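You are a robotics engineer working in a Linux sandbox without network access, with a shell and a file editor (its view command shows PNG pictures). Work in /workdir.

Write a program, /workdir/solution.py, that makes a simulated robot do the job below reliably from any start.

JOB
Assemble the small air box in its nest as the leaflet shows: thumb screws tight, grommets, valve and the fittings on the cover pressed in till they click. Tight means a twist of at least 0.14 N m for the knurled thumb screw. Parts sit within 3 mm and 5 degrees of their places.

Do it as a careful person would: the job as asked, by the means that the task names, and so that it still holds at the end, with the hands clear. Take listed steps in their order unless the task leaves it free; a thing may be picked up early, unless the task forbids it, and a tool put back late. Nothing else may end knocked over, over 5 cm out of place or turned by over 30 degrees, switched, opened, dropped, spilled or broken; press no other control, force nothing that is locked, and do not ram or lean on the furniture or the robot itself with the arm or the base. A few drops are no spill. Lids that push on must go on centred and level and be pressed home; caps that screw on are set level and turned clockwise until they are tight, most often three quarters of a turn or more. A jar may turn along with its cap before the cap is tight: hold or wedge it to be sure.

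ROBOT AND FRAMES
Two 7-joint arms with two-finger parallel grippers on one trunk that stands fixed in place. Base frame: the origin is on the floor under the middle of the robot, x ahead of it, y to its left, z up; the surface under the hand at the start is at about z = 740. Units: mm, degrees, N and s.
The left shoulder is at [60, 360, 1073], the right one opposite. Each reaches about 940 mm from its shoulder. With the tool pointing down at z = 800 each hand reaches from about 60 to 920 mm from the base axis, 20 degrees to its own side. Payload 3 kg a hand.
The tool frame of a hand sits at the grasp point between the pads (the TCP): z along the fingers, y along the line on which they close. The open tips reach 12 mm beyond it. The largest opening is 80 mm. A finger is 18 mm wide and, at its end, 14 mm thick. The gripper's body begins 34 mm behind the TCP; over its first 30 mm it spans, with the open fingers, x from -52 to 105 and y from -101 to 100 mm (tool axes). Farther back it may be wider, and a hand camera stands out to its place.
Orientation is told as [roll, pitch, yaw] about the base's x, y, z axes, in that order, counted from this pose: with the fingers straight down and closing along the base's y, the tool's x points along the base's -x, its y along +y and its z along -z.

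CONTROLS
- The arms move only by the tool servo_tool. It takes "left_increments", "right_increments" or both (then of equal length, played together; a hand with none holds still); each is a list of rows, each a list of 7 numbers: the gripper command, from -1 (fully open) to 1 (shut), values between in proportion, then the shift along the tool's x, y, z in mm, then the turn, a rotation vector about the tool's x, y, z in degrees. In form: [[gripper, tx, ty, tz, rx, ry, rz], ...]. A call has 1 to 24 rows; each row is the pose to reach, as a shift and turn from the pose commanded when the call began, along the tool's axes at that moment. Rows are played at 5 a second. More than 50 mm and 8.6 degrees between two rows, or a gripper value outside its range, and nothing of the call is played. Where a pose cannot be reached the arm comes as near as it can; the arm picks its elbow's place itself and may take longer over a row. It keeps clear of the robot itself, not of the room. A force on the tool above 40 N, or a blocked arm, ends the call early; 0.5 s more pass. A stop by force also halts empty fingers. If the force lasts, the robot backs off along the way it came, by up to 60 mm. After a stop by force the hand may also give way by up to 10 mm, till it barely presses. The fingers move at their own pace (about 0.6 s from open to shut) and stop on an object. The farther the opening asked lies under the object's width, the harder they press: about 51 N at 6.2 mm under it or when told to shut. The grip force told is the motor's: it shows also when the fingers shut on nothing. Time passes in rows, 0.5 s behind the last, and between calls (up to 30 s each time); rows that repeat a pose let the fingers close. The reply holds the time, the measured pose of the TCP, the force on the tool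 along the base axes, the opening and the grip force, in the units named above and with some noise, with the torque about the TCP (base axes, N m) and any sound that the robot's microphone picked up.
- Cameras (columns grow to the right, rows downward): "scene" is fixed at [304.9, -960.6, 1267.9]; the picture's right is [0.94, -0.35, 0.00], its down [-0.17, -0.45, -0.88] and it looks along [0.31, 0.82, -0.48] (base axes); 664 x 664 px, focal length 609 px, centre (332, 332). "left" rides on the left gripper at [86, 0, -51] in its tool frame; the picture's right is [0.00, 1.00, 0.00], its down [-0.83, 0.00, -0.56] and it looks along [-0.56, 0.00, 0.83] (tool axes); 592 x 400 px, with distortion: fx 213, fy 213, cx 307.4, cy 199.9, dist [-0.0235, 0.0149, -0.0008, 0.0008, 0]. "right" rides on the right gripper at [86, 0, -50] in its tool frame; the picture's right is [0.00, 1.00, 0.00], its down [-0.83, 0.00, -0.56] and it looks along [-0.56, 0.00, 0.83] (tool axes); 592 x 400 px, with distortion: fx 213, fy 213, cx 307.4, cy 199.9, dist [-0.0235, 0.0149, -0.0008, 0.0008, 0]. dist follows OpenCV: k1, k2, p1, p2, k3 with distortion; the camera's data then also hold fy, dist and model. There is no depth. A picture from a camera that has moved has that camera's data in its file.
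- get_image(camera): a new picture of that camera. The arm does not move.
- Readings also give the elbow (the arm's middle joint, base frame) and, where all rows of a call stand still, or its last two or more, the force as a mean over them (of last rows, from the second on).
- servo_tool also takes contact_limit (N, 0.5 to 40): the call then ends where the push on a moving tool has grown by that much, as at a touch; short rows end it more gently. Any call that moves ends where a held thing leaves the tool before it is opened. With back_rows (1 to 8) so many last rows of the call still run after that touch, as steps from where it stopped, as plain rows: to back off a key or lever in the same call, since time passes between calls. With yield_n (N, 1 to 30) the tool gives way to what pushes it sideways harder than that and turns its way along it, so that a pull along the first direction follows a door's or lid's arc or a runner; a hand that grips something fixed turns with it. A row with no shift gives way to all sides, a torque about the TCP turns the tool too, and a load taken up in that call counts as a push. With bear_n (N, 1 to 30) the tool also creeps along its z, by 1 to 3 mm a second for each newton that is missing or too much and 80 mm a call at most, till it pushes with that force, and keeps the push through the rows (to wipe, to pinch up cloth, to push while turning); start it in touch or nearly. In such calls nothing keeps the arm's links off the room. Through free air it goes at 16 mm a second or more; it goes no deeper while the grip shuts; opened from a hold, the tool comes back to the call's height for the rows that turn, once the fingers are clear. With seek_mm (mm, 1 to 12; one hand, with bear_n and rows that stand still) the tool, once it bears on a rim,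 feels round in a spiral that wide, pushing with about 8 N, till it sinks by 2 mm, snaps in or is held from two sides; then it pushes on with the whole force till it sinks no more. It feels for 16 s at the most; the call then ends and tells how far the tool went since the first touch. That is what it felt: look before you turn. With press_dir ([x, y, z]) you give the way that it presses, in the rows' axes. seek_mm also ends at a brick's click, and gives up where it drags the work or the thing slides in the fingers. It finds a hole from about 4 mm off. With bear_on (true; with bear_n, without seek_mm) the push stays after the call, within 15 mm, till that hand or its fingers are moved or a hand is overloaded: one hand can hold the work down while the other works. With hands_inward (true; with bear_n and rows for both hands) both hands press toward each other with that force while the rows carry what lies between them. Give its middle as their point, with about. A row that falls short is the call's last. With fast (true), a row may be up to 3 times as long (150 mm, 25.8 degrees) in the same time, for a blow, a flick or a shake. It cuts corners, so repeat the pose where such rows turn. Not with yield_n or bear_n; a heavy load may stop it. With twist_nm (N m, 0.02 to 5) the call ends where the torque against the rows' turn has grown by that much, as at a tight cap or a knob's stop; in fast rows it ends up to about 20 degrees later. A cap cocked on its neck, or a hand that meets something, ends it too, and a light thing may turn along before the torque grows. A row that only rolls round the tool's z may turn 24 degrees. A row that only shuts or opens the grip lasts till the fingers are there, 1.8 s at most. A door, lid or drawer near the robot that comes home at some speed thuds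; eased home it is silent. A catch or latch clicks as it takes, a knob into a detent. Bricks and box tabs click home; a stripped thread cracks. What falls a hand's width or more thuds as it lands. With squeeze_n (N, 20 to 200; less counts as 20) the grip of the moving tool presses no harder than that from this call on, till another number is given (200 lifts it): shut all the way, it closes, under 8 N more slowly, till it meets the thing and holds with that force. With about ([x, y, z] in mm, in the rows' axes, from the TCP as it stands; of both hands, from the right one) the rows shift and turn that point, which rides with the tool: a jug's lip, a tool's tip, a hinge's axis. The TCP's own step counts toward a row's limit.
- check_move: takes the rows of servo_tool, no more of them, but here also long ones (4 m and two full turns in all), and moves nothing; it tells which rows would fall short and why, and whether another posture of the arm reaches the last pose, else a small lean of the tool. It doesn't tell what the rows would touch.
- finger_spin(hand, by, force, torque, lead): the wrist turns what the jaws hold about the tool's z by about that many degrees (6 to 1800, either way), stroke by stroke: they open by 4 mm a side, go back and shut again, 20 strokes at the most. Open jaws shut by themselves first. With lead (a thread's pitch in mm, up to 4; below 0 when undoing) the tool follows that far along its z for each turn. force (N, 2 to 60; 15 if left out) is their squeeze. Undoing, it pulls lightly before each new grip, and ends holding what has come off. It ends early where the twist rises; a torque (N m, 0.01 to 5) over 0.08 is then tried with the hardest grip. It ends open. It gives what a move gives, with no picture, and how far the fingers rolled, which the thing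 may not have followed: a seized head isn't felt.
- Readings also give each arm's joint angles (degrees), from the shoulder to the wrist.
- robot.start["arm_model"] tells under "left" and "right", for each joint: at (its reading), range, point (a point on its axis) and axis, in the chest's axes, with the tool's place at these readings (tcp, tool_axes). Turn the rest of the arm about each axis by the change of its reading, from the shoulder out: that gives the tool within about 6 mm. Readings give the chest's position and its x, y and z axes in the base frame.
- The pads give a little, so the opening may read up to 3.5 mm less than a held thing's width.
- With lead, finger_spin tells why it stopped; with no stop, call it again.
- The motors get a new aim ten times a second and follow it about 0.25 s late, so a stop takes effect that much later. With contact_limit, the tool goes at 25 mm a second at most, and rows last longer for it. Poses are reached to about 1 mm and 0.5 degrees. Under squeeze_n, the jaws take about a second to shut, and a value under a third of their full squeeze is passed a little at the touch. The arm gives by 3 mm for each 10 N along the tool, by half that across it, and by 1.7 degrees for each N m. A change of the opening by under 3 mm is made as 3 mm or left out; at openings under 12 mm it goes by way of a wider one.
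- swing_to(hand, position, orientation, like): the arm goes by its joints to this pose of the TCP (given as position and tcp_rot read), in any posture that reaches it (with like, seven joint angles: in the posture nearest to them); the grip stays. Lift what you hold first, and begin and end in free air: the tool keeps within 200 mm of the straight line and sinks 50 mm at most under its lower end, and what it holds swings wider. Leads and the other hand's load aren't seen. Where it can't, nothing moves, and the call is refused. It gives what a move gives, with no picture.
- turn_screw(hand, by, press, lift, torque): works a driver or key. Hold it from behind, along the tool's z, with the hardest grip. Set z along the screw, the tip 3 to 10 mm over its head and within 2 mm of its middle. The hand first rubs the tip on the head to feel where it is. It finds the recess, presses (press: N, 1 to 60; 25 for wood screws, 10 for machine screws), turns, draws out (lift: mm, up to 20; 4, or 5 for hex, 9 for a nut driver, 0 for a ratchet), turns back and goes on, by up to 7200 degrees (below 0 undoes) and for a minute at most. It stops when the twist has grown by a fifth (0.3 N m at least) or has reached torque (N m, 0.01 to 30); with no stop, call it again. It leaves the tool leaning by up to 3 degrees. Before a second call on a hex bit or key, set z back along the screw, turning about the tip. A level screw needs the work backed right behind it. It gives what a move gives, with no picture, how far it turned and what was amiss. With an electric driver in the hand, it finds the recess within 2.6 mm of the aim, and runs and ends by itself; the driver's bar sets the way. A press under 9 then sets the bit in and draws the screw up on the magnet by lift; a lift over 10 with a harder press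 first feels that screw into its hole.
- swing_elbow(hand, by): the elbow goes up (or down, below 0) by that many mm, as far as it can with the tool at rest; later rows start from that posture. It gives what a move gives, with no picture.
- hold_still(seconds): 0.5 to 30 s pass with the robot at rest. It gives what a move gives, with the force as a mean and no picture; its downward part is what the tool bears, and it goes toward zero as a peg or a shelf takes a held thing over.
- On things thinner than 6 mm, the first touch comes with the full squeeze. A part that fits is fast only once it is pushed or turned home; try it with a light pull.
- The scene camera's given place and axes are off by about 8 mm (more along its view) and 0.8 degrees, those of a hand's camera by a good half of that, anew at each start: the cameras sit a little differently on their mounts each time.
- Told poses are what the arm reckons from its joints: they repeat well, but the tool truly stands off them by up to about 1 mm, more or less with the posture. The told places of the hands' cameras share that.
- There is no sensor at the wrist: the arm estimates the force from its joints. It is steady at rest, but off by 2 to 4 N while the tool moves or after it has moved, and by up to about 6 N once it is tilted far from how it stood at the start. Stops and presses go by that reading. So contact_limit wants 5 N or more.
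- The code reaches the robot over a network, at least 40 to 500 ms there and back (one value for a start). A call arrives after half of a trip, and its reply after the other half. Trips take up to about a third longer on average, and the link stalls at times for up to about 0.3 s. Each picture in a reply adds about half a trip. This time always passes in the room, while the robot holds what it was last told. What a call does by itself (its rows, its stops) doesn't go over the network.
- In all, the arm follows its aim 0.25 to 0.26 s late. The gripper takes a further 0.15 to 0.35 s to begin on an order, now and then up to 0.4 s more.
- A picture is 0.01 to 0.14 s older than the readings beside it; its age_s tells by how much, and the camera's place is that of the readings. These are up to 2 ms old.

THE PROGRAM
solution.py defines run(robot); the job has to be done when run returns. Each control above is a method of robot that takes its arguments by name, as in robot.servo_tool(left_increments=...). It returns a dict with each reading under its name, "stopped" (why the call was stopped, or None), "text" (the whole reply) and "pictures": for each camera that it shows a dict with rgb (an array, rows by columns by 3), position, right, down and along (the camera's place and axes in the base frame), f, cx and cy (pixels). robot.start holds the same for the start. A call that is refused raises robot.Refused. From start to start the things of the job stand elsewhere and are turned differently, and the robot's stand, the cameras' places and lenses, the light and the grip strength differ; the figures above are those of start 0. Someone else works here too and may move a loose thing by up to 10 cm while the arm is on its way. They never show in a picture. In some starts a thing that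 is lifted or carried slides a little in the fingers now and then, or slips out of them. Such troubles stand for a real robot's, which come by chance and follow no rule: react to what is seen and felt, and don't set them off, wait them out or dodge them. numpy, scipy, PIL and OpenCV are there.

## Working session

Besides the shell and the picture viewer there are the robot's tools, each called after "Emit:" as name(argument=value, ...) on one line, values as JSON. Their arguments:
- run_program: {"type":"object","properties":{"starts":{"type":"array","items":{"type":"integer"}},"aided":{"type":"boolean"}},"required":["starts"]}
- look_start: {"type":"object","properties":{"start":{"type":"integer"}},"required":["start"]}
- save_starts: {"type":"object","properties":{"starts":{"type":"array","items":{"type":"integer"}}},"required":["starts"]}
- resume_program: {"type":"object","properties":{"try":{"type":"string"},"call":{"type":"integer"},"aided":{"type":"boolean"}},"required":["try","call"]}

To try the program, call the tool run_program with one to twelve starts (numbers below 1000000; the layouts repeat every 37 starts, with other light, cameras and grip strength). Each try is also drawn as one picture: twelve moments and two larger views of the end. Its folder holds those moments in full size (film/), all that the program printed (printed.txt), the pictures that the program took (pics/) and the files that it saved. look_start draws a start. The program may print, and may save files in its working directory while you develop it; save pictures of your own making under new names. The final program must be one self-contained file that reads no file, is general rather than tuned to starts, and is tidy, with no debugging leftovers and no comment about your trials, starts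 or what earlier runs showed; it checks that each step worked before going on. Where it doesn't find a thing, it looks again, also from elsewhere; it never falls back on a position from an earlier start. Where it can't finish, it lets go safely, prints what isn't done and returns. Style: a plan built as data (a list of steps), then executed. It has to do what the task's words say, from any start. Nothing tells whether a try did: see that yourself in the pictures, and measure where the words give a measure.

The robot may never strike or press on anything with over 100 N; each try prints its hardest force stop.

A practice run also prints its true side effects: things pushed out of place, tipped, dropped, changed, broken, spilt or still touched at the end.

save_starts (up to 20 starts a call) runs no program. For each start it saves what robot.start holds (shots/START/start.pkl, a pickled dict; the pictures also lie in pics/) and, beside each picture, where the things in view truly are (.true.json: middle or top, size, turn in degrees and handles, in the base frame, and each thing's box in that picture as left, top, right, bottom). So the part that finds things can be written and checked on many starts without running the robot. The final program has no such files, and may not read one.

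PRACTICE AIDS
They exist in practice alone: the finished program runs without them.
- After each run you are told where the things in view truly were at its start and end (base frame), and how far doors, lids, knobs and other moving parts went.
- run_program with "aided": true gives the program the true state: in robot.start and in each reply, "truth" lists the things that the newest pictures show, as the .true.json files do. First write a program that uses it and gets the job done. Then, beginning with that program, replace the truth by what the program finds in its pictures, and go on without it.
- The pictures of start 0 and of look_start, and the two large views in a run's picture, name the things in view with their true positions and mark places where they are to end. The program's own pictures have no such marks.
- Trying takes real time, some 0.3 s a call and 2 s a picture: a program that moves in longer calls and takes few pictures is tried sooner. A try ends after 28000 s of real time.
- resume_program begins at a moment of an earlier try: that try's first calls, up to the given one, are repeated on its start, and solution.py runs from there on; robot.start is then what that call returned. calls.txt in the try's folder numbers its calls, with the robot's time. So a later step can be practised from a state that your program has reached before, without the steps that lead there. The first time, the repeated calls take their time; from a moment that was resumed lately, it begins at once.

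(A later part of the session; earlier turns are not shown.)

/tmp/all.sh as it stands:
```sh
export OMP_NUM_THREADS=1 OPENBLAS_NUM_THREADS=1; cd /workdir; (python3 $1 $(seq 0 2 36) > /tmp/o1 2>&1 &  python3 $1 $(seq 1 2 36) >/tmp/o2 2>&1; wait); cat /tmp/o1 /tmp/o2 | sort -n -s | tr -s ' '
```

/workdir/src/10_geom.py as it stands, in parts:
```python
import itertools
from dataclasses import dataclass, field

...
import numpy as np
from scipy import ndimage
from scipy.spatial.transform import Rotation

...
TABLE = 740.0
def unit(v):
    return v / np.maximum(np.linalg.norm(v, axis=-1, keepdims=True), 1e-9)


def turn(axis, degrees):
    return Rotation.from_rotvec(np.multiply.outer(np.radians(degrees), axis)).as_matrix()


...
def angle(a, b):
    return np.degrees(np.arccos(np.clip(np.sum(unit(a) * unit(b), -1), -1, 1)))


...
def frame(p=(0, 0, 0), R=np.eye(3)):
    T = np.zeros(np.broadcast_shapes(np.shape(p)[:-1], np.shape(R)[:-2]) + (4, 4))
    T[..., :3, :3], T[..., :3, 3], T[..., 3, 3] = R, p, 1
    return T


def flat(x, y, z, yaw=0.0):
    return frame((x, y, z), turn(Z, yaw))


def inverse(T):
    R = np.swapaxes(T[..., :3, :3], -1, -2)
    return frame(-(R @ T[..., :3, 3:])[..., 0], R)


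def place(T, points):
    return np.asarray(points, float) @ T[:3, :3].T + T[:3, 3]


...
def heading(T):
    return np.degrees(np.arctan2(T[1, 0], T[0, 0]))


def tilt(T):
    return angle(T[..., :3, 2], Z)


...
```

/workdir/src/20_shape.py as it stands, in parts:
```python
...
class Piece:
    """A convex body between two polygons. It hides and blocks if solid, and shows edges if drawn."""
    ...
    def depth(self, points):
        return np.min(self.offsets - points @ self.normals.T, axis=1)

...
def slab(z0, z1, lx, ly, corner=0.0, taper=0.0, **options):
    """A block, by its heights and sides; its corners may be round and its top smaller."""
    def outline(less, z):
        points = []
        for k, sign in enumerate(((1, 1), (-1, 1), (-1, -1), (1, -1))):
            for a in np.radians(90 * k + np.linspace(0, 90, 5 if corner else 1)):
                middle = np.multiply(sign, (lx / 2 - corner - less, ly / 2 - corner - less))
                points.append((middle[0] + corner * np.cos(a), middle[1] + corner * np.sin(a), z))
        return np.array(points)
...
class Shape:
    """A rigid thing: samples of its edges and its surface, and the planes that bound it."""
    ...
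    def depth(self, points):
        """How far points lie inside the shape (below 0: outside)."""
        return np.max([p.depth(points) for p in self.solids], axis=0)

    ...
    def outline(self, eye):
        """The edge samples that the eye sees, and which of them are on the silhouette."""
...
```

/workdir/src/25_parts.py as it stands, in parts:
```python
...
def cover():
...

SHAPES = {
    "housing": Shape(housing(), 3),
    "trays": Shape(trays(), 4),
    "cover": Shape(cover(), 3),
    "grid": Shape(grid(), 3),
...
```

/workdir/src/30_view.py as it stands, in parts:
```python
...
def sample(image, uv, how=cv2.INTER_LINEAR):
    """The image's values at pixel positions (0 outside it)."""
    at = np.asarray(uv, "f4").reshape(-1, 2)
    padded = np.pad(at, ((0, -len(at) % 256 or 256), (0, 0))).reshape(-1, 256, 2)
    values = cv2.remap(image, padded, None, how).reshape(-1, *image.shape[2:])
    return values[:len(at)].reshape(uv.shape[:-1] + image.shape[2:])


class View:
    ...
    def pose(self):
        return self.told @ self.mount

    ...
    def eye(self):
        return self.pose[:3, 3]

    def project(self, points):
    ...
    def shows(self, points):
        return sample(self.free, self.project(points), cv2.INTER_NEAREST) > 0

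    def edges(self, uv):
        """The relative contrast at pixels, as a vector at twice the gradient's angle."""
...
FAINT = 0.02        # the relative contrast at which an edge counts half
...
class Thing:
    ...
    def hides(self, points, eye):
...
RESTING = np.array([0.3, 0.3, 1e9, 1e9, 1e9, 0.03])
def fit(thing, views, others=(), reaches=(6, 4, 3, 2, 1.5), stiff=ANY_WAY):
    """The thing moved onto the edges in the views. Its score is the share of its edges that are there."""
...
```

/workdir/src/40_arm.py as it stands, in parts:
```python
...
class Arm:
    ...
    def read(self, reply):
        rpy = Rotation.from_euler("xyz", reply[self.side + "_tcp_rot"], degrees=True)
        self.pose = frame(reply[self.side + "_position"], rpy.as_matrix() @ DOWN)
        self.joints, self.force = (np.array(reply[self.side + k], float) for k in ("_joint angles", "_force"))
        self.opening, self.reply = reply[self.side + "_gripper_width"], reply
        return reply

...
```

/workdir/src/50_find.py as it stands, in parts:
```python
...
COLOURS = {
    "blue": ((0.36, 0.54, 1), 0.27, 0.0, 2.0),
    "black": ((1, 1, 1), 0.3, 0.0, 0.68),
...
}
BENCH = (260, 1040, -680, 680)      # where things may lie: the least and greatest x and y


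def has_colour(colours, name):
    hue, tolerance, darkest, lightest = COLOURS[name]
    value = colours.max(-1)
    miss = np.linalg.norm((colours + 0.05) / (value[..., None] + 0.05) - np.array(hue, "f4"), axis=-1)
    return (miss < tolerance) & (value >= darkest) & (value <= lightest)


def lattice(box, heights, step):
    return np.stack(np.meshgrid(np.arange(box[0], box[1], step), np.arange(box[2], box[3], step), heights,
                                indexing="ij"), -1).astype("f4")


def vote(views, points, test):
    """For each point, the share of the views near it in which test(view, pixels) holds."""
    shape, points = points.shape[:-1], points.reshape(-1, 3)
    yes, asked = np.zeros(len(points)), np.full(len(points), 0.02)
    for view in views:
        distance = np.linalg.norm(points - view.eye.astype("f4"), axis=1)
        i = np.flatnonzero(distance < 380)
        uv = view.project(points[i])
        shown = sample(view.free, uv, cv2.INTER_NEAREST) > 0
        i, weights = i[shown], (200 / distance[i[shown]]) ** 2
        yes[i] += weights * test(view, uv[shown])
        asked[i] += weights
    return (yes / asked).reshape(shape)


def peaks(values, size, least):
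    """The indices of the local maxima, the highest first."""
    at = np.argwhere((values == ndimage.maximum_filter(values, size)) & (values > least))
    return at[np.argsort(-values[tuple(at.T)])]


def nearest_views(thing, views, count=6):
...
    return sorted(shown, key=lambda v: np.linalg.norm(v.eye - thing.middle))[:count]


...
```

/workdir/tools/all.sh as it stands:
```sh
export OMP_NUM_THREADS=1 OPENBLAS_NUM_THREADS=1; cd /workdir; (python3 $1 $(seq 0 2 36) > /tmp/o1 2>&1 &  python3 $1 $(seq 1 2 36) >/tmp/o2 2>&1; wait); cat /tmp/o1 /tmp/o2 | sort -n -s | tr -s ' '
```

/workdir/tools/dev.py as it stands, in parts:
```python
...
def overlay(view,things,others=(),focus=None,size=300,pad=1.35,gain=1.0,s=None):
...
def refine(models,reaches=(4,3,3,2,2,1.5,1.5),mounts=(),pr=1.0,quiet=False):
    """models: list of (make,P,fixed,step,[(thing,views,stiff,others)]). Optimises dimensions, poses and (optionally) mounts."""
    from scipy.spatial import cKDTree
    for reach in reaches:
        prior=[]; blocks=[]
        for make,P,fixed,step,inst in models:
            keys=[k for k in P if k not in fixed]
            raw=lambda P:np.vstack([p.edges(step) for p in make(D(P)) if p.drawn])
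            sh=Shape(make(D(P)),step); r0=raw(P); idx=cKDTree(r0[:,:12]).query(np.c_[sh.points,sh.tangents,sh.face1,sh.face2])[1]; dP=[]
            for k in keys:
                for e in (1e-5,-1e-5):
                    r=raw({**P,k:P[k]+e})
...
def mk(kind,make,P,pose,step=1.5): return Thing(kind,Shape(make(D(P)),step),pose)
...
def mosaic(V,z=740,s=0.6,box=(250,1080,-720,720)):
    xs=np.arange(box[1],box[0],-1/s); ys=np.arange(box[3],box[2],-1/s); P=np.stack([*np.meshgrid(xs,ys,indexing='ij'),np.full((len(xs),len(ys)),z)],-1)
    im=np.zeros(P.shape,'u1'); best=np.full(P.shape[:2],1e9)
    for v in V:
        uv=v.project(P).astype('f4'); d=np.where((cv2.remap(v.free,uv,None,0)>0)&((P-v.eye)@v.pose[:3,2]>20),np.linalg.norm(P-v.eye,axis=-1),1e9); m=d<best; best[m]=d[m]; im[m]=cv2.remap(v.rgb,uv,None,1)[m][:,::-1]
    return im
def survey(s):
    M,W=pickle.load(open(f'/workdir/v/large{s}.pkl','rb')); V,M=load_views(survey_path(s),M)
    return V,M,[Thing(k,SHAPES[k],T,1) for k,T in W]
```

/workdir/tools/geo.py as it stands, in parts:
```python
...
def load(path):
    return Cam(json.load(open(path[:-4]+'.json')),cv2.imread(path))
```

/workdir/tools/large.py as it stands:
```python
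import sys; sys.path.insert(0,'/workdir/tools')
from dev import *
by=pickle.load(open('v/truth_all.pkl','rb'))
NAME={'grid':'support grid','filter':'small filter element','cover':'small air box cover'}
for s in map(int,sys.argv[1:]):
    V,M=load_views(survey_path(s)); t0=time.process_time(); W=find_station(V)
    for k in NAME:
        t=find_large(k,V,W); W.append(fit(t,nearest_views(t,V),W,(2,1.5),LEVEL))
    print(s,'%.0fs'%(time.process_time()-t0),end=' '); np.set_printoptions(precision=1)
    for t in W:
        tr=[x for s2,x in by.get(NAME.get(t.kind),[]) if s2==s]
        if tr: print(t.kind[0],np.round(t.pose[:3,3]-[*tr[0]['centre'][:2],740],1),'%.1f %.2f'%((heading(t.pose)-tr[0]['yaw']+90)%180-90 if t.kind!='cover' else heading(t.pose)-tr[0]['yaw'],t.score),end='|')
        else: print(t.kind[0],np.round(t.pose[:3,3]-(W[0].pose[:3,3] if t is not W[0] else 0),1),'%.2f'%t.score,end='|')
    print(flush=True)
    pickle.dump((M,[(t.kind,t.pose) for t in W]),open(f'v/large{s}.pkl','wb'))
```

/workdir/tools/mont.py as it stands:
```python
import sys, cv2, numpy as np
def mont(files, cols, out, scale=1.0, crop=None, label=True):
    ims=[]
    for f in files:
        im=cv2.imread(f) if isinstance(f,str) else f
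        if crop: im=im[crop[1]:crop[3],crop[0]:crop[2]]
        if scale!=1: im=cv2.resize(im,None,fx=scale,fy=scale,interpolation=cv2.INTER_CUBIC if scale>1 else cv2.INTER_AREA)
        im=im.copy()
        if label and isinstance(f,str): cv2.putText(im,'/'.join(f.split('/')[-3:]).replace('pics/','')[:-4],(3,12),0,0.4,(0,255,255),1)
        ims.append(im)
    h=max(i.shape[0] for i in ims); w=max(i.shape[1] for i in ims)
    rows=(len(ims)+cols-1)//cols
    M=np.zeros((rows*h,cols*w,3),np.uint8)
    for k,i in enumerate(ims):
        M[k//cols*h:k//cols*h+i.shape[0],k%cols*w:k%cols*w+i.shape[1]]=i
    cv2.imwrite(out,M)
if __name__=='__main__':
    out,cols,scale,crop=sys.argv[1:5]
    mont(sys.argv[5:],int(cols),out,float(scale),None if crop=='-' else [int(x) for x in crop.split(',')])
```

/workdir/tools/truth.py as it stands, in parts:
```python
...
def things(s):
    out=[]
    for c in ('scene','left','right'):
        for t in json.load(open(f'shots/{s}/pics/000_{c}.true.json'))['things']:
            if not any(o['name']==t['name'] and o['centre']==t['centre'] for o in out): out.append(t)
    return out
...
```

View /workdir/v/b.png

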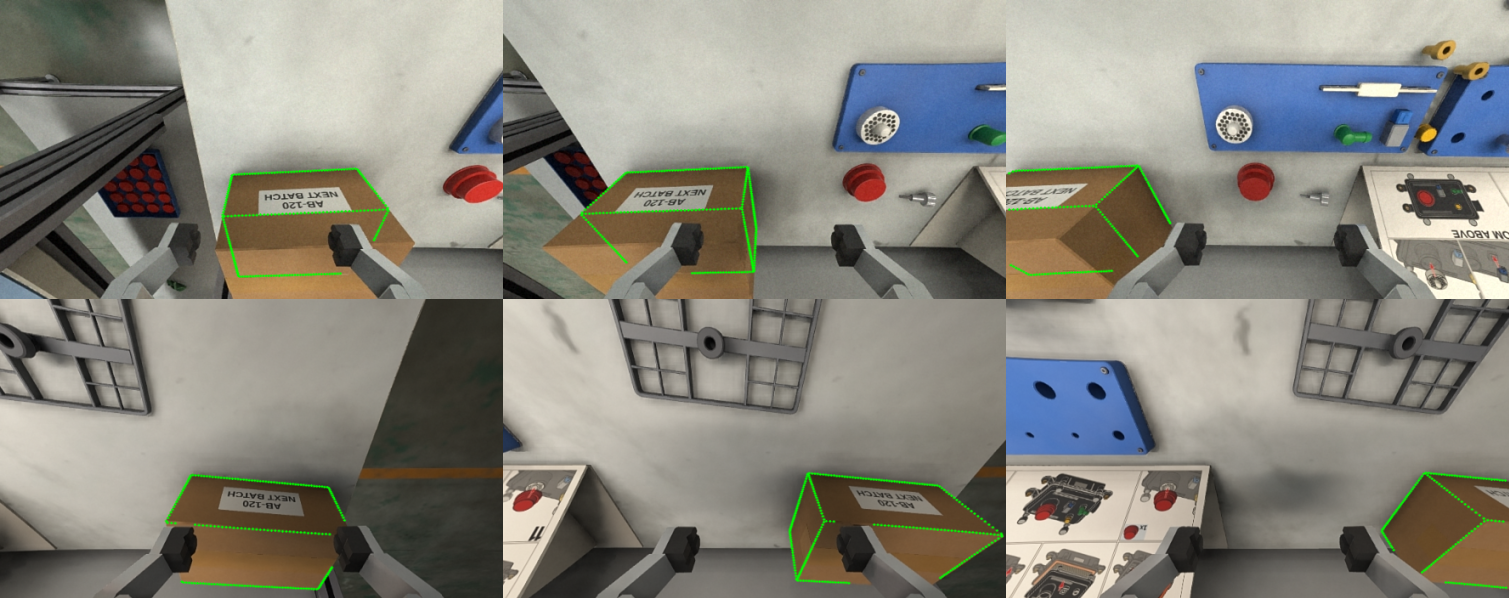

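```bash
cd /workdir && cat > /tmp/a.py <<'E'
import sys; sys.path.insert(0,'/workdir/tools')
from dev import *
ims=[]
make=lambda p:[slab(0,p.h,p.a,p.b)]
for s,c,yaw,P in ((3,(935,-510),4,dict(h=112,a=145,b=180)),):
    V,M,W=survey(s); H=W[0].pose
    t=mk('carton',make,P,flat(*c,740,yaw),4); vs=[v for v in V if v.eye[0]>480 and abs(v.eye[1]-c[1])<400]
    refine([(make,P,(),4,[(t,vs,RESTING,[])])],(15,12,9,6,4,3,2),pr=.05); L=inverse(H)@t.pose; print(L[:3,3],heading(L))
    ims+=[overlay(v,[t],s=1)[:352] for v in nearest_views(t,vs,12)[:3]]
V,M,W=survey(23); print(W[0].pose[:3,3]); ims+=[v.rgb[:352,:,::-1] for v in V[:3]]
mont(ims,3,'v/b.png',.85)
a=mosaic(V,s=.5,box=(150,1080,-900,1000)); V,M,W=survey(0); b=mosaic(V,s=.5,box=(150,1080,-900,1000)); mont([a,b],1,'v/a.png')
E
python3 /tmp/a.py
```

```text
carton h=118.7 a=141.8 b=179.6
    [ 932.21 -510.07  740.  ] mid [ 932.21 -510.07  799.37] yaw 3.7 tilt 0.0 score 0.77
median off 0.29
[610.22 321.55   0.  ] 93.67990369056362
[560.18 148.07 740.  ]
```

View /workdir/v/b.png

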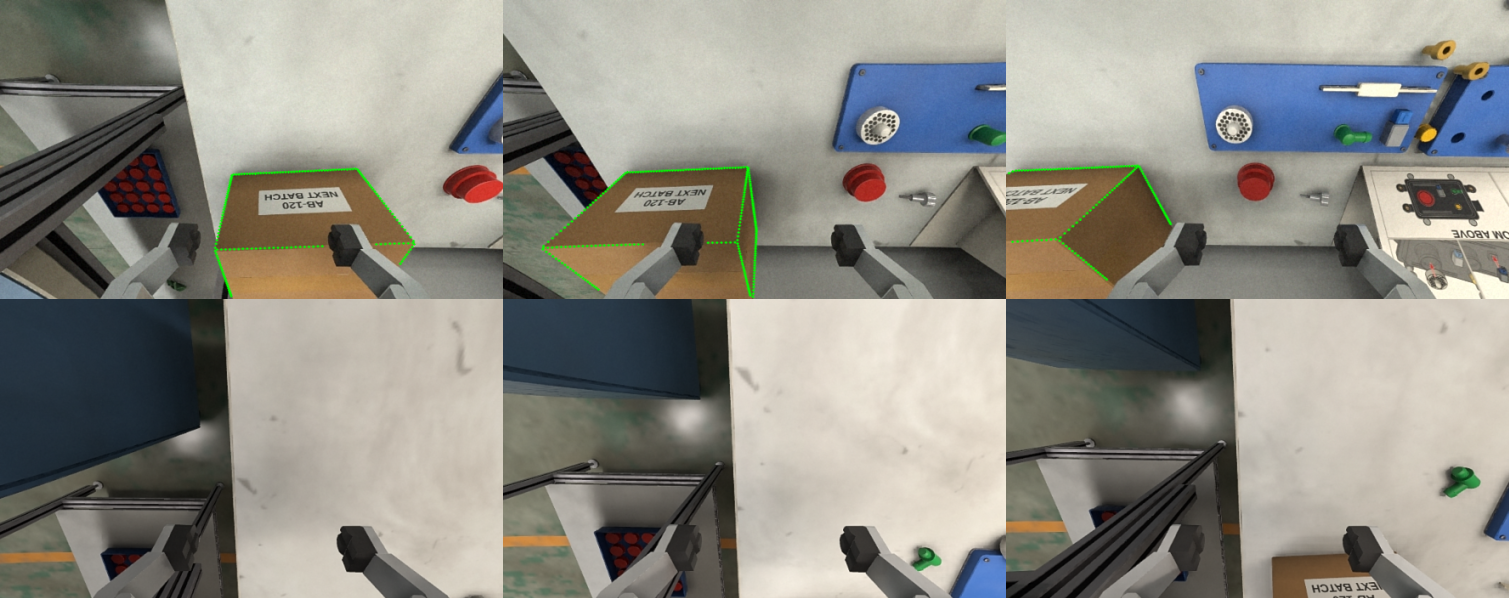

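View /workdir/v/a.png

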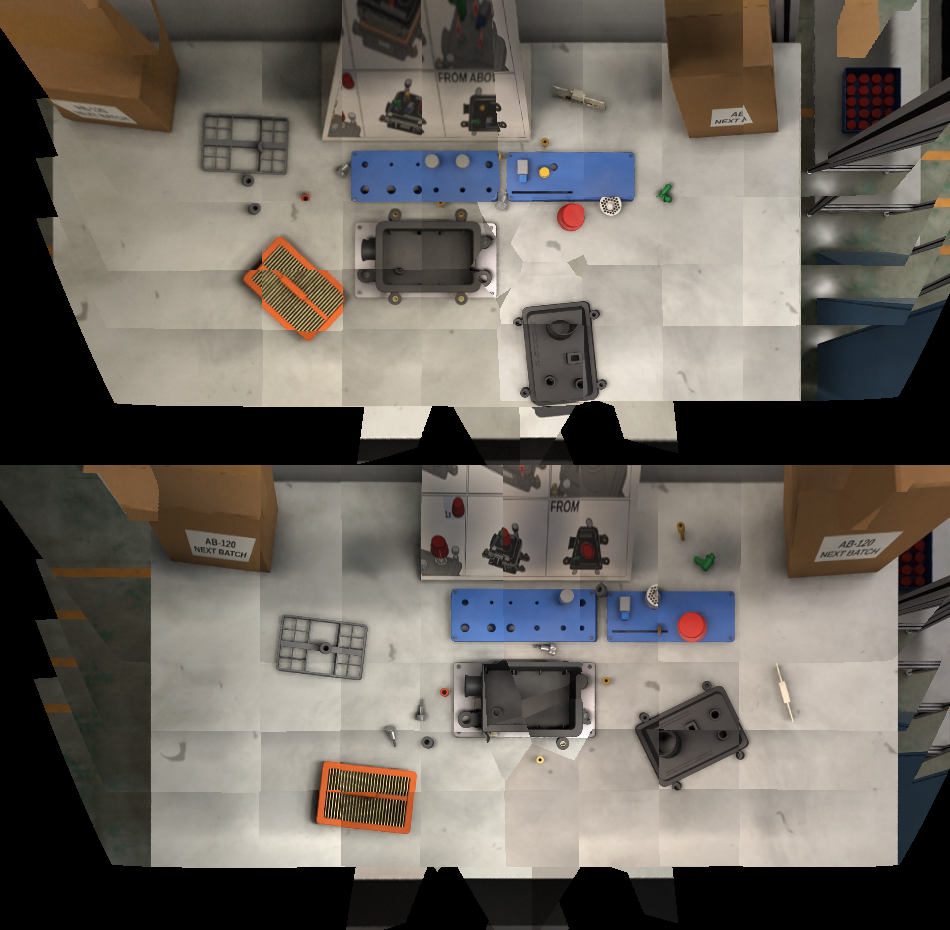

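```bash
cd /workdir
python3 - <<'E'
p='src/25_parts.py'; s=open(p).read()
s=s.replace('''SHAPES = {''','''def scenery():
    """The leaflet on its stand, the two cartons and the back wall, in the housing's frame."""
    def strip(y0, y1, z):
        return np.array([(211, y1, z), (-211, y1, z), (-211, y0, z), (211, y0, z)])

    return [Piece(strip(234, 437, 0), strip(385, 390, 263)), slab(0, 500, 1500, 20, at=(0, 447)),
            slab(0, 119, 142, 180, T=flat(610.3, 321.5, 0, 93.7)), slab(0, 85, 130, 200, T=flat(-601.2, 330.8, 0, 83))]


SHAPES = {''').replace('''    "cover": Shape(cover(), 3),''','''    "scenery": Shape(scenery(), 25),
    "cover": Shape(cover(), 3),''')
open(p,'w').write(s)
p='src/50_find.py'; s=open(p).read()
s=s.replace('''    "orange": ((1, 0.5, 0.3), 0.22, 0.2, 2.0),
''','''    "orange": ((1, 0.5, 0.3), 0.22, 0.2, 2.0),
    "red": ((1, 0.33, 0.28), 0.24, 0.15, 2.0),
    "yellow": ((1, 0.78, 0.36), 0.27, 0.15, 2.0),
    "green": ((0.35, 1, 0.5), 0.38, 0.1, 2.0),
    "rubber": ((0.95, 0.95, 1), 0.3, 0.0, 0.72),
    "grey": ((0.93, 0.95, 1), 0.36, 0.0, 2.0),
''')
s+='''

SMALL = {"cap": "red", "valve": "red", "bung": "yellow", "bush": "yellow", "elbow": "green", "grommet": "rubber",
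         "straightener": "grey", "screw": "grey", "baffle": "grey", "sensor": "grey"}


def covered(view, things, colour=None):
    """Where the things' pieces (those of one colour, if given) lie in the picture."""
    mask = np.zeros(view.rgb.shape[:2], "u1")
    for thing in things:
        for piece in (p for p in thing.shape.solids if colour is None or (p.colour or "") == colour):
            corners = np.vstack([piece.low, piece.high])
            points = place(thing.pose, corners if len(corners) > 8 else piece.edges(30)[:, :3])
            ahead = (points - view.eye) @ view.pose[:3, 2] > 5
            if ahead.any():
                cv2.fillConvexPoly(mask, cv2.convexHull(np.round(view.project(points[ahead])).astype("i4")), 1)
    return mask


def strange(view, known):
    """Where the picture shows something that is neither the bare table nor one of the known things."""
    def grown(mask, by):
        return cv2.dilate(mask, cv2.getStructuringElement(cv2.MORPH_ELLIPSE, (2 * by + 1,) * 2)) > 0

    colours, pixels = view.colours(view.pixels), view.pixels
    value, blue = colours.max(2), has_colour(colours, "blue")
    bright = ~has_colour(colours, "grey")
    sharp = (np.linalg.norm(view.edges(pixels), axis=2) > 0.04).astype("u1")
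    trays = covered(view, [t for t in known if t.kind == "trays"])
    black = covered(view, [t for t in known if t.kind in ("housing", "cover", "grid")], "")
    rest = covered(view, [t for t in known if t.kind not in ("trays", "housing", "cover", "grid")])
    sharp[grown(trays | black | rest, 3)] = 0
    odd = bright | (value < 0.72) | (cv2.morphologyEx(sharp, cv2.MORPH_CLOSE, np.ones((7, 7), "u1")) > 0)
    odd = np.where(trays > 0, ~blue, odd & ~(blue & grown(trays, 3)))
    odd = np.where(grown(black, 1), bright & ~blue, odd) & ~grown(rest, 2)
    return odd.astype("u1")


def sphere(count):
    k = np.arange(count) + 0.5
    return turn(Z, 137.508 * k) @ turn(Y, np.degrees(np.arccos(1 - 2 * k / count)))


@functools.cache
def turns_of(kind):
    """Ways in which a part may lie, and the weights of its edges as seen from all round."""
    shape, yaws = SHAPES[kind], turn(Z, np.arange(0, 360, 7.5 if kind == "baffle" else 22.5))
    if kind in ("elbow", "sensor"):
        turns = np.concatenate([yaws, (sphere(44)[:, None] @ yaws[::1]).reshape(-1, 3, 3)])
    elif kind == "baffle":
        turns = np.concatenate([yaws[:24], yaws @ turn(Y, 80)])
    else:
        turns = np.concatenate([[np.eye(3), turn(Y, 180)], yaws @ turn(Y, 85), sphere(60)])
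    eyes = sphere(200)[:, :, 2]
    weights = np.zeros((len(eyes), len(shape.points)), "f4")
    for row, eye in zip(weights, eyes):
        i, silhouette = shape.outline(shape.middle + 200 * eye)
        row[i] = shape.lengths[i] * np.where(silhouette, 1.0, 0.6)
    return turns, eyes, weights


def guesses_near(kind, centre, views, count=4):
    """The poses near a point that put most of a part's edges on edges of the views."""
    shape, (turns, eyes, table) = SHAPES[kind], turns_of(kind)
    wide = 9 if shape.radius > 25 else 6
    shifts = lattice((-wide, wide + 1) * 2, np.arange(-12, 7, 3), 3).reshape(-1, 3)
    hits, total = np.zeros((len(shifts), len(turns))), np.full(len(turns), 15.0)
    for view in views:
        weights = table[np.argmax((view.eye - centre) @ turns @ eyes.T, axis=1)]
        h, i = np.nonzero(weights)
        points = centre + np.einsum("nij,nj->ni", turns[h], shape.points[i] - shape.middle)
        uv, moves = view.project(points), np.round(view.project(centre + shifts) - view.project(centre)).astype(int)
        along = view.project(points + 0.1 * np.einsum("nij,nj->ni", turns[h], shape.tangents[i])) - uv
        slant = np.round(np.arctan2(along[:, 0], -along[:, 1]) * 8 / np.pi).astype(int) % 8
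        low, high = np.floor(uv.min(0)) + moves.min(0), np.ceil(uv.max(0)) + moves.max(0) + 1
        if (high - low).max() > 600:
            continue
        window = np.dstack(np.meshgrid(np.arange(low[0], high[0]), np.arange(low[1], high[1])))
        contrast = (view.edges(window) @ np.array([(np.cos(a), np.sin(a)) for a in np.arange(8) * np.pi / 4], "f4").T).clip(0)
        strength = cv2.GaussianBlur(contrast ** 2 / (contrast ** 2 + (1.5 * FAINT) ** 2), (0, 0), 1.0).ravel()
        strides = 8 * np.array([1, window.shape[1]])
        index = (np.round(uv - low).astype(int) @ strides + slant).astype("i4")
        sums = sparse.csr_matrix((weights[h, i], (h, np.arange(len(h)))), (len(turns), len(h)))
        hits += [sums @ strength.take(index + move) for move in moves @ strides]
        total += weights.sum(1)
    lowest = centre[2] + shifts[:, 2:] + (turns[:, 2] @ (shape.points - shape.middle).T).min(1)
    merit = np.where(lowest > TABLE - 4, hits / total ** 0.8, 0)
    best, poses = merit.argmax(0), []
    for h in [0, *np.argsort(-merit.max(0))]:
        R = turns[h]
        if all(max(angle(R[:, 2], P[:3, 2]), (kind in ("elbow", "sensor", "baffle")) * angle(R[:, 0], P[:3, 0])) > 25
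               for P in poses):
            poses.append(frame(centre + shifts[best[h]] - R @ shape.middle, R))
        if len(poses) > count:
            break
    return poses
'''
open(p,'w').write(s)
p='src/10_geom.py'; s=open(p).read()
s=s.replace("import itertools\n","import functools\nimport itertools\n").replace("from scipy import ndimage","from scipy import ndimage, sparse")
open(p,'w').write(s)
E
cat > /tmp/a.py <<'E'
import sys; sys.path.insert(0,'/workdir/tools')
from dev import *
out=[];ims=[]
for s in (5,12,31,34):
    V,M,W=survey(s); W.append(Thing('scenery',SHAPES['scenery'],W[0].pose)); t0=time.time()
    odd={v:strange(v,W) for v in V}; t1=time.time()
    H=W[0].pose[:3,3]; P=lattice((H[0]-300,H[0]+420,H[1]-600,H[1]+520),np.arange(746,790,4),4)
    vt=vote(V,P,lambda v,uv:sample(odd[v],uv,cv2.INTER_NEAREST)); print(t1-t0,time.time()-t1,(vt>.5).sum())
    im=cv2.applyColorMap((vt.max(2)[::-1,::-1]*255).astype('u1'),cv2.COLORMAP_INFERNO); im=cv2.resize(im,None,fx=2.6,fy=2.6,interpolation=0)
    out+=[im,mosaic(V,s=.65,box=(H[0]-300,H[0]+420,H[1]-600,H[1]+520),z=750)]
mont(out[:6],2,'v/b.png')
E
python3 /tmp/a.py
```

```text
4.353278636932373 1.1871914863586426 12958
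4.533376693725586 1.1729958057403564 14028
4.483607530593872 1.0843539237976074 12917
4.396190881729126 1.097888469696045 12016
```

View /workdir/v/b.png

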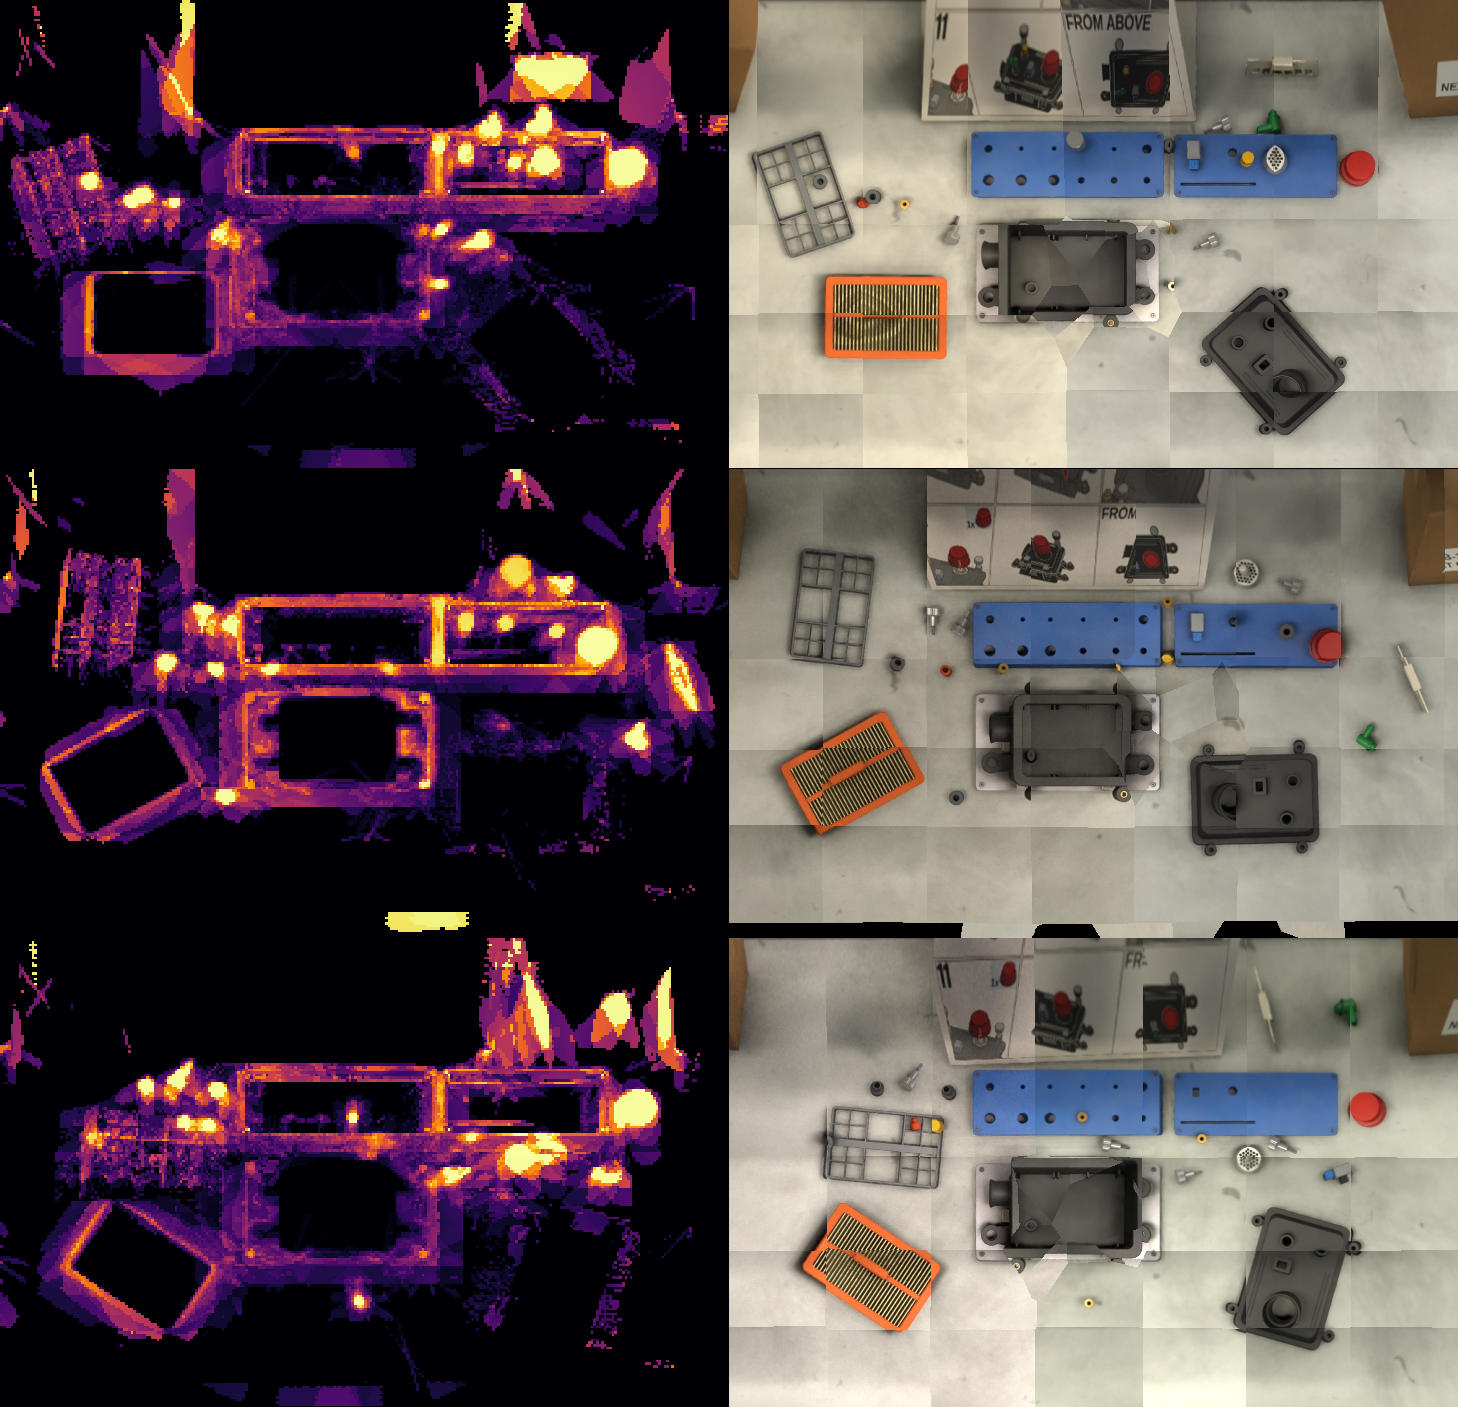

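```bash
cd /workdir && cat > src/35_relief.py <<'E'


class Relief:
    """The height of the highest thing over each square millimetre of the bench."""

    CORNER, SIZE = np.array([100, -900]), np.array([1100, 1900])

    def __init__(self, things=(), base=None):
        self.heights = np.full(self.SIZE, TABLE, "f4") if base is None else base.heights.copy()
        self._grown = {0: self.heights}
        for thing in things:
            for piece in thing.shape.solids:
                self.add(piece, thing.pose)

    def add(self, piece, pose):
        corners = place(pose, np.vstack([piece.low, piece.high]))[:, :2] - self.CORNER
        (i0, j0), (i1, j1) = np.clip([corners.min(0), corners.max(0) + 2], 0, self.SIZE).astype(int)
        normals = piece.normals @ pose[:3, :3].T
        x, y = np.ogrid[i0:i1, j0:j1]
        top, bottom = np.full((i1 - i0, j1 - j0), np.inf), -np.inf
        for (a, b, c), offset in zip(normals, piece.offsets + normals @ pose[:3, 3]):
            z = (offset - a * (x + self.CORNER[0]) - b * (y + self.CORNER[1])) / (c if abs(c) > 1e-6 else 1e-6)
            top, bottom = (np.minimum(top, z), bottom) if c >= -1e-6 else (top, np.maximum(bottom, z))
        self.heights[i0:i1, j0:j1] = np.maximum(self.heights[i0:i1, j0:j1], np.where(top >= bottom, top, TABLE))

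    def at(self, points, within=0):
        """The greatest height within so many mm of the points."""
        if within not in self._grown:
            kind = cv2.MORPH_ELLIPSE if within < 5 else cv2.MORPH_RECT
            self._grown[within] = cv2.dilate(self.heights, cv2.getStructuringElement(kind, (2 * within + 1,) * 2))
        i, j = ((points[..., k] - (self.CORNER[k] - 0.5)).astype("i4").clip(0, self.SIZE[k] - 1) for k in (0, 1))
        return self._grown[within].take(i * self.SIZE[1] + j)
E
python3 - <<'E'
p='/workdir/src/50_find.py'; s=open(p).read()
a=s.index("def has_colour"); b=s.index("def lattice")
s=s[:a]+'''def has_colour(colours, name):
    hue, tolerance, darkest, lightest = COLOURS[name]
    r, g, b = np.moveaxis(colours, -1, 0)
    value = np.maximum(np.maximum(r, g), b)
    miss = sum(((channel + 0.05) / (value + 0.05) - share) ** 2 for channel, share in zip((r, g, b), hue))
    return (miss < tolerance ** 2) & (value >= darkest) & (value <= lightest)


'''+s[b:]
a=s.index("def vote"); b=s.index("def peaks")
s=s[:a]+'''def vote(views, points, test):
    """For each point, the share of the views near it in which test(view, pixels) gives 1; -1 abstains."""
    shape, points = points.shape[:-1], points.reshape(-1, 3)
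    yes, asked = np.zeros(len(points)), np.full(len(points), 0.25)
    for view in views:
        distance = np.linalg.norm(points - view.eye.astype("f4"), axis=1)
        i = np.flatnonzero(distance < 380)
        uv = view.project(points[i])
        shown = sample(view.free, uv, cv2.INTER_NEAREST) > 0
        i, answers = i[shown], test(view, uv[shown])
        yes[i] += (answers > 0) * (200 / distance[i]) ** 2
        asked[i] += (answers >= 0) * (200 / distance[i]) ** 2
    return (yes / asked).reshape(shape)


'''+s[b:]
a=s.index("def strange"); b=s.index("def sphere")
s=s[:a]+'''def strange(view, known):
    """1 where the picture shows neither the bare table nor a known thing, 0 where it does, -1 where it can't tell."""
    def morph(mask, how, size):
        return cv2.morphologyEx(mask.astype("u1"), how, cv2.getStructuringElement(cv2.MORPH_ELLIPSE, (size, size))) > 0

    colours, edges = view.colours(view.pixels), view.edges(view.pixels)
    blue, bright = has_colour(colours, "blue"), ~has_colour(colours, "grey")
    trays = covered(view, [t for t in known if t.kind == "trays"])
    black = covered(view, [t for t in known if t.kind in ("housing", "cover", "grid")], "")
    rest = covered(view, [t for t in known if t.kind not in ("trays", "housing", "cover", "grid")])
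    sharp = (np.hypot(edges[..., 0], edges[..., 1]) > 0.04) & ~morph(trays | black | rest, cv2.MORPH_DILATE, 9)
    odd = np.where(trays, ~blue, bright | has_colour(colours, "rubber") | morph(sharp, cv2.MORPH_CLOSE, 9))
    odd = morph(odd & ~(blue & morph(trays, cv2.MORPH_DILATE, 7)), cv2.MORPH_OPEN, 5)
    hidden = morph(black, cv2.MORPH_DILATE, 3) & ~(bright & odd) | morph(rest, cv2.MORPH_DILATE, 5)
    return np.where(hidden, -1, odd).astype("i2")


'''+s[b:]
s+='''

def spots(kind, views, marks, points, count):
    """The middles of the places where strange pixels of a part's colour meet, the fullest first."""
    def test(view, uv):
        mark = sample(marks[view], uv, cv2.INTER_NEAREST)
        return np.where(mark > 0, has_colour(view.colours(uv), SMALL[kind]), mark)

    weights = vote(views, points, test) ** 3
    points, weights = points[weights > 0.03], weights[weights > 0.03]
    reach, middles = min(SHAPES[kind].radius, 30), []
    if len(points):
        near = sparse.csr_matrix(cKDTree(points).sparse_distance_matrix(cKDTree(points + 1e-3), reach))
        near.data = 1 - (near.data / reach) ** 2
    while len(middles) < count and weights.sum() > 0:
        mass = near @ weights
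        if mass.max() < 2:
            break
        share = near[np.argmax(mass)].toarray()[0] * weights
        middles.append(share @ points / share.sum())
        weights = weights * (np.linalg.norm(points - middles[-1], axis=1) > 0.8 * reach)
    return middles


def judged(thing, views, others):
    """The thing with its score weighed by how much of it shows, and in the right colour."""
    right = seen = 0
    for view in views:
        points = thing.skin[::3]
        points = points[np.sum(thing.shape.skin_normals[::3] @ thing.pose[:3, :3].T * unit(view.eye - points), 1) > 0.3]
        points = points[view.shows(points)]
        for other in others:
            points = points[~other.hides(points, view.eye)]
        right, seen = right + has_colour(view.colours(view.project(points)), SMALL[thing.kind]).sum(), seen + len(points)
    thing.colour = right / (seen + 1)
    thing.shown = seen / max(len(views), 1) / len(thing.shape.skin[::3])
    thing.edge = thing.score
    thing.score *= min(1, thing.colour / 0.75) * min(1, thing.shown / 0.25) ** 0.5
    return thing


def best_near(kind, centre, views, known):
    probe = Thing(kind, SHAPES[kind], frame(centre - SHAPES[kind].middle))
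    others = [t for t in known if t.kind != "scenery" and np.linalg.norm(t.middle - centre) < t.shape.radius + 70]
    views = nearest_views(probe, views, 6, others)
    found = [fit(probe.at(pose), views, others, (4, 3, 2.5, 2, 1.5)) for pose in guesses_near(kind, centre, views[:5])]
    return max((judged(t, views, others) for t in found), key=lambda t: t.score)


def find_small(wanted, views, known, box):
    """The small parts in a region; wanted tells how many of each kind there are at most."""
    points = lattice(box, [4, 10, 16], 3.0)
    points[..., 2] += Relief(known).at(points)
    points = points[points[..., 2] < TABLE + 100]
    marks = {view: strange(view, known) for view in views}
    points = points[vote(views, points, lambda view, uv: sample(marks[view], uv, cv2.INTER_NEAREST)) > 0.3]
    found = []
    for kind in (k for k in SMALL if wanted.get(k)):
        guesses = []
        for centre in spots(kind, views, marks, points, wanted[kind] + (8 if SMALL[kind] in ("grey", "rubber") else 3)):
            guesses.append(best_near(kind, centre, views, known + found))
        DEBUG.append((kind, guesses))
        for thing in sorted(guesses, key=lambda t: -t.score):
            if thing.score > 0.3 and sum(t.kind == kind for t in found) < wanted[kind] \\
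                    and not any(np.linalg.norm(t.middle - thing.middle) < 11 for t in found):
                found.append(thing)
                points = points[thing.shape.depth(place(inverse(thing.pose), points)) < -5]
    return found
DEBUG=[]
'''
s=s.replace('''def nearest_views(thing, views, count=6):
    shown = [v for v in views if v.shows(thing.skin[::9]).mean() > (0.75 if thing.shape.radius < 45 else 0.3)]
    return sorted(shown, key=lambda v: np.linalg.norm(v.eye - thing.middle))[:count]
''','''def nearest_views(thing, views, count=6, others=()):
    """The views that show a thing best."""
    def worth(view):
        points = skin[view.shows(skin)]
        for other in others:
            points = points[~other.hides(points, view.eye)]
        return (len(points) / len(skin)) ** 0.5 / np.linalg.norm(view.eye - thing.middle)

    skin = thing.skin[::len(thing.shape.skin) // 40]
    worths = {view: worth(view) for view in views if np.linalg.norm(view.eye - thing.middle) < 420}
    return [v for v in sorted(worths, key=worths.get, reverse=True)[:count] if worths[v] > 0.3 * max(worths.values())]
''')
open(p,'w').write(s)
p='/workdir/src/10_geom.py'; s=open(p).read()
s=s.replace("from scipy.spatial.transform","from scipy.spatial import cKDTree\nfrom scipy.spatial.transform")
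open(p,'w').write(s)
E
cat > tools/small.py <<'E'
import sys; sys.path.insert(0,'/workdir/tools')
from dev import *
by=pickle.load(open('v/truth_all.pkl','rb'))
KIND={'water baffle':'baffle','brass bush':'bush','flow straightener':'straightener','mounting grommet':'grommet','knurled thumb screw':'screw','drain valve':'valve','blanking bung':'bung','air temperature sensor':'sensor','breather elbow':'elbow'}
WANT={**{k:1 for k in SMALL},'grommet':3,'bush':3,'screw':4}
np.set_printoptions(precision=0)
for s in map(int,sys.argv[1:]):
    V,M,W=survey(s); W.append(Thing('scenery',SHAPES['scenery'],W[0].pose)); t0=time.process_time(); DEBUG.clear()
    H=W[0].pose[:3,3]; F=find_small(WANT,V,W,(H[0]-300,H[0]+400,H[1]-600,H[1]+520)); out=[]; ok=set()
    for n,k in KIND.items():
        for s2,t in by[n]:
            if s2!=s: continue
            c=[f for f in F if f.kind==k]; f=min(c,key=lambda f:np.linalg.norm(f.middle-t['centre']),default=None)
            d=np.linalg.norm(f.middle-t['centre']) if f else 99
            if d>8:
                g=[g for kk,gs in DEBUG if kk==k for g in gs if np.linalg.norm(g.middle-t['centre'])<20]
                out.append(f"MISS {k}{t['centre']}t{t['tilt']}"+''.join(f' (cand d{np.linalg.norm(x.middle-t["centre"]):.0f} t{tilt(x.pose):.0f} e{x.edge:.2f} c{x.colour:.2f} s{x.shown:.2f})' for x in g))
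            elif d>4 or abs(tilt(f.pose)-t['tilt'])>12: out.append(f"off {k}{t['centre']} d{d:.0f} t{tilt(f.pose):.0f}/{t['tilt']} {f.score:.2f}")
    for k in WANT:
        if sum(f.kind==k for f in F)<WANT[k]: out.append('short '+k)
    print(s,'%.0fs'%(time.process_time()-t0),'min %.2f'%min(f.score for f in F),' | '.join(out),flush=True)
    pickle.dump([(t.kind,t.pose,t.score) for t in F],open(f'v/small{s}.pkl','wb'))
E
export OMP_NUM_THREADS=1 OPENBLAS_NUM_THREADS=1; (python3 tools/small.py 0 5 > /tmp/o1 2>&1 & python3 tools/small.py 12 31; wait; cat /tmp/o1)
```

```text
12 37s min 0.34 MISS baffle[658.0, -430.0, 751.0]t0 (cand d18 t0 e0.29 c1.00 s0.34) (cand d10 t1 e0.37 c1.00 s0.36) | MISS screw[744.0, -159.0, 764.0]t5 | short screw
31 32s min 0.40 MISS screw[667.0, -238.0, 748.0]t74 (cand d8 t92 e0.25 c1.00 s0.34) | MISS screw[711.0, -125.0, 751.0]t90 (cand d13 t91 e0.25 c0.87 s0.31) | off valve[745.0, 184.0, 748.0] d3 t147/90 0.40 | short screw
0 30s min 0.30 MISS baffle[625.0, -568.0, 751.0]t0 (cand d14 t2 e0.43 c1.00 s0.26) | MISS straightener[809.0, -306.0, 766.0]t0 (cand d13 t179 e0.77 c0.96 s0.37) | MISS screw[798.0, -122.0, 765.0]t0 | short screw
5 35s min 0.34 MISS baffle[925.0, -331.0, 751.0]t0 | MISS straightener[781.0, -320.0, 766.0]t0 (cand d13 t179 e0.85 c0.96 s0.36) | MISS screw[798.0, -24.0, 765.0]t0
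```

```bash
cd /workdir && cat > /tmp/a.py <<'E'
import sys; sys.path.insert(0,'/workdir/tools')
from dev import *
ims=[]
def mid(kind,c,yaw=0,tl=0):
    R=turn(Z,yaw)@turn(Y,tl); return Thing(kind,SHAPES[kind],frame(np.array(c)-R@SHAPES[kind].middle,R))
by=pickle.load(open('v/truth_all.pkl','rb'))
for s,n,k in((0,'water baffle','baffle'),(12,'water baffle','baffle'),(5,'water baffle','baffle'),(0,'flow straightener','straightener')):
    V,M,W=survey(s); t=[t for s2,t in by[n] if s2==s][0]; t=mid(k,t['centre'],t['yaw']); vs=nearest_views(t,V,6,W); t=fit(t,vs,W,(3,2,1.5)); print(t.score,t.pose[:3,3])
    ims+=[overlay(v,[t],W,size=240,pad=1.2) for v in vs]
V,M,W=survey(0); t=mid('screw',(798,-122,765.5));vs=nearest_views(t,V,6,W); t=fit(t,vs,W,(3,2,1.5)); print(t.score,t.pose[:3,3]); ims+=[overlay(v,[t],W,size=240,pad=1.2) for v in vs]
mont(ims,6,'v/b.png')
V,M,W=survey(31); H=W[0].pose; xs=np.arange(150,430,.25); ys=np.arange(225,105,-.25); P=place(H,np.stack([*np.meshgrid(xs,ys),np.full((len(ys),len(xs)),12.3)],-1))
im=np.median([sample(v.rgb,v.project(P)) for v in V if v.eye[0]>700 and abs(v.eye[1]+300)<230],0)[...,::-1].astype('u1').copy()
for x in range(160,430,20): cv2.putText(im,f'|{x}',(int((x-150)*4)-2,12),0,.4,(0,0,255),1)
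for y in range(110,225,10): cv2.putText(im,f'-{y}',(0,int((225-y)*4)+4),0,.4,(0,0,255),1)
cv2.imwrite('v/a.png',im)
E
python3 /tmp/a.py
```

```text
0.6296244679466839 [ 625.01 -568.06  739.24]
0.557688146417479 [ 658.12 -431.37  739.55]
0.5547658870629956 [ 924.74 -331.45  738.79]
0.6950819860772839 [ 808.58 -305.09  752.96]
0.5891225085492486 [ 798.06 -120.92  743.43]
```

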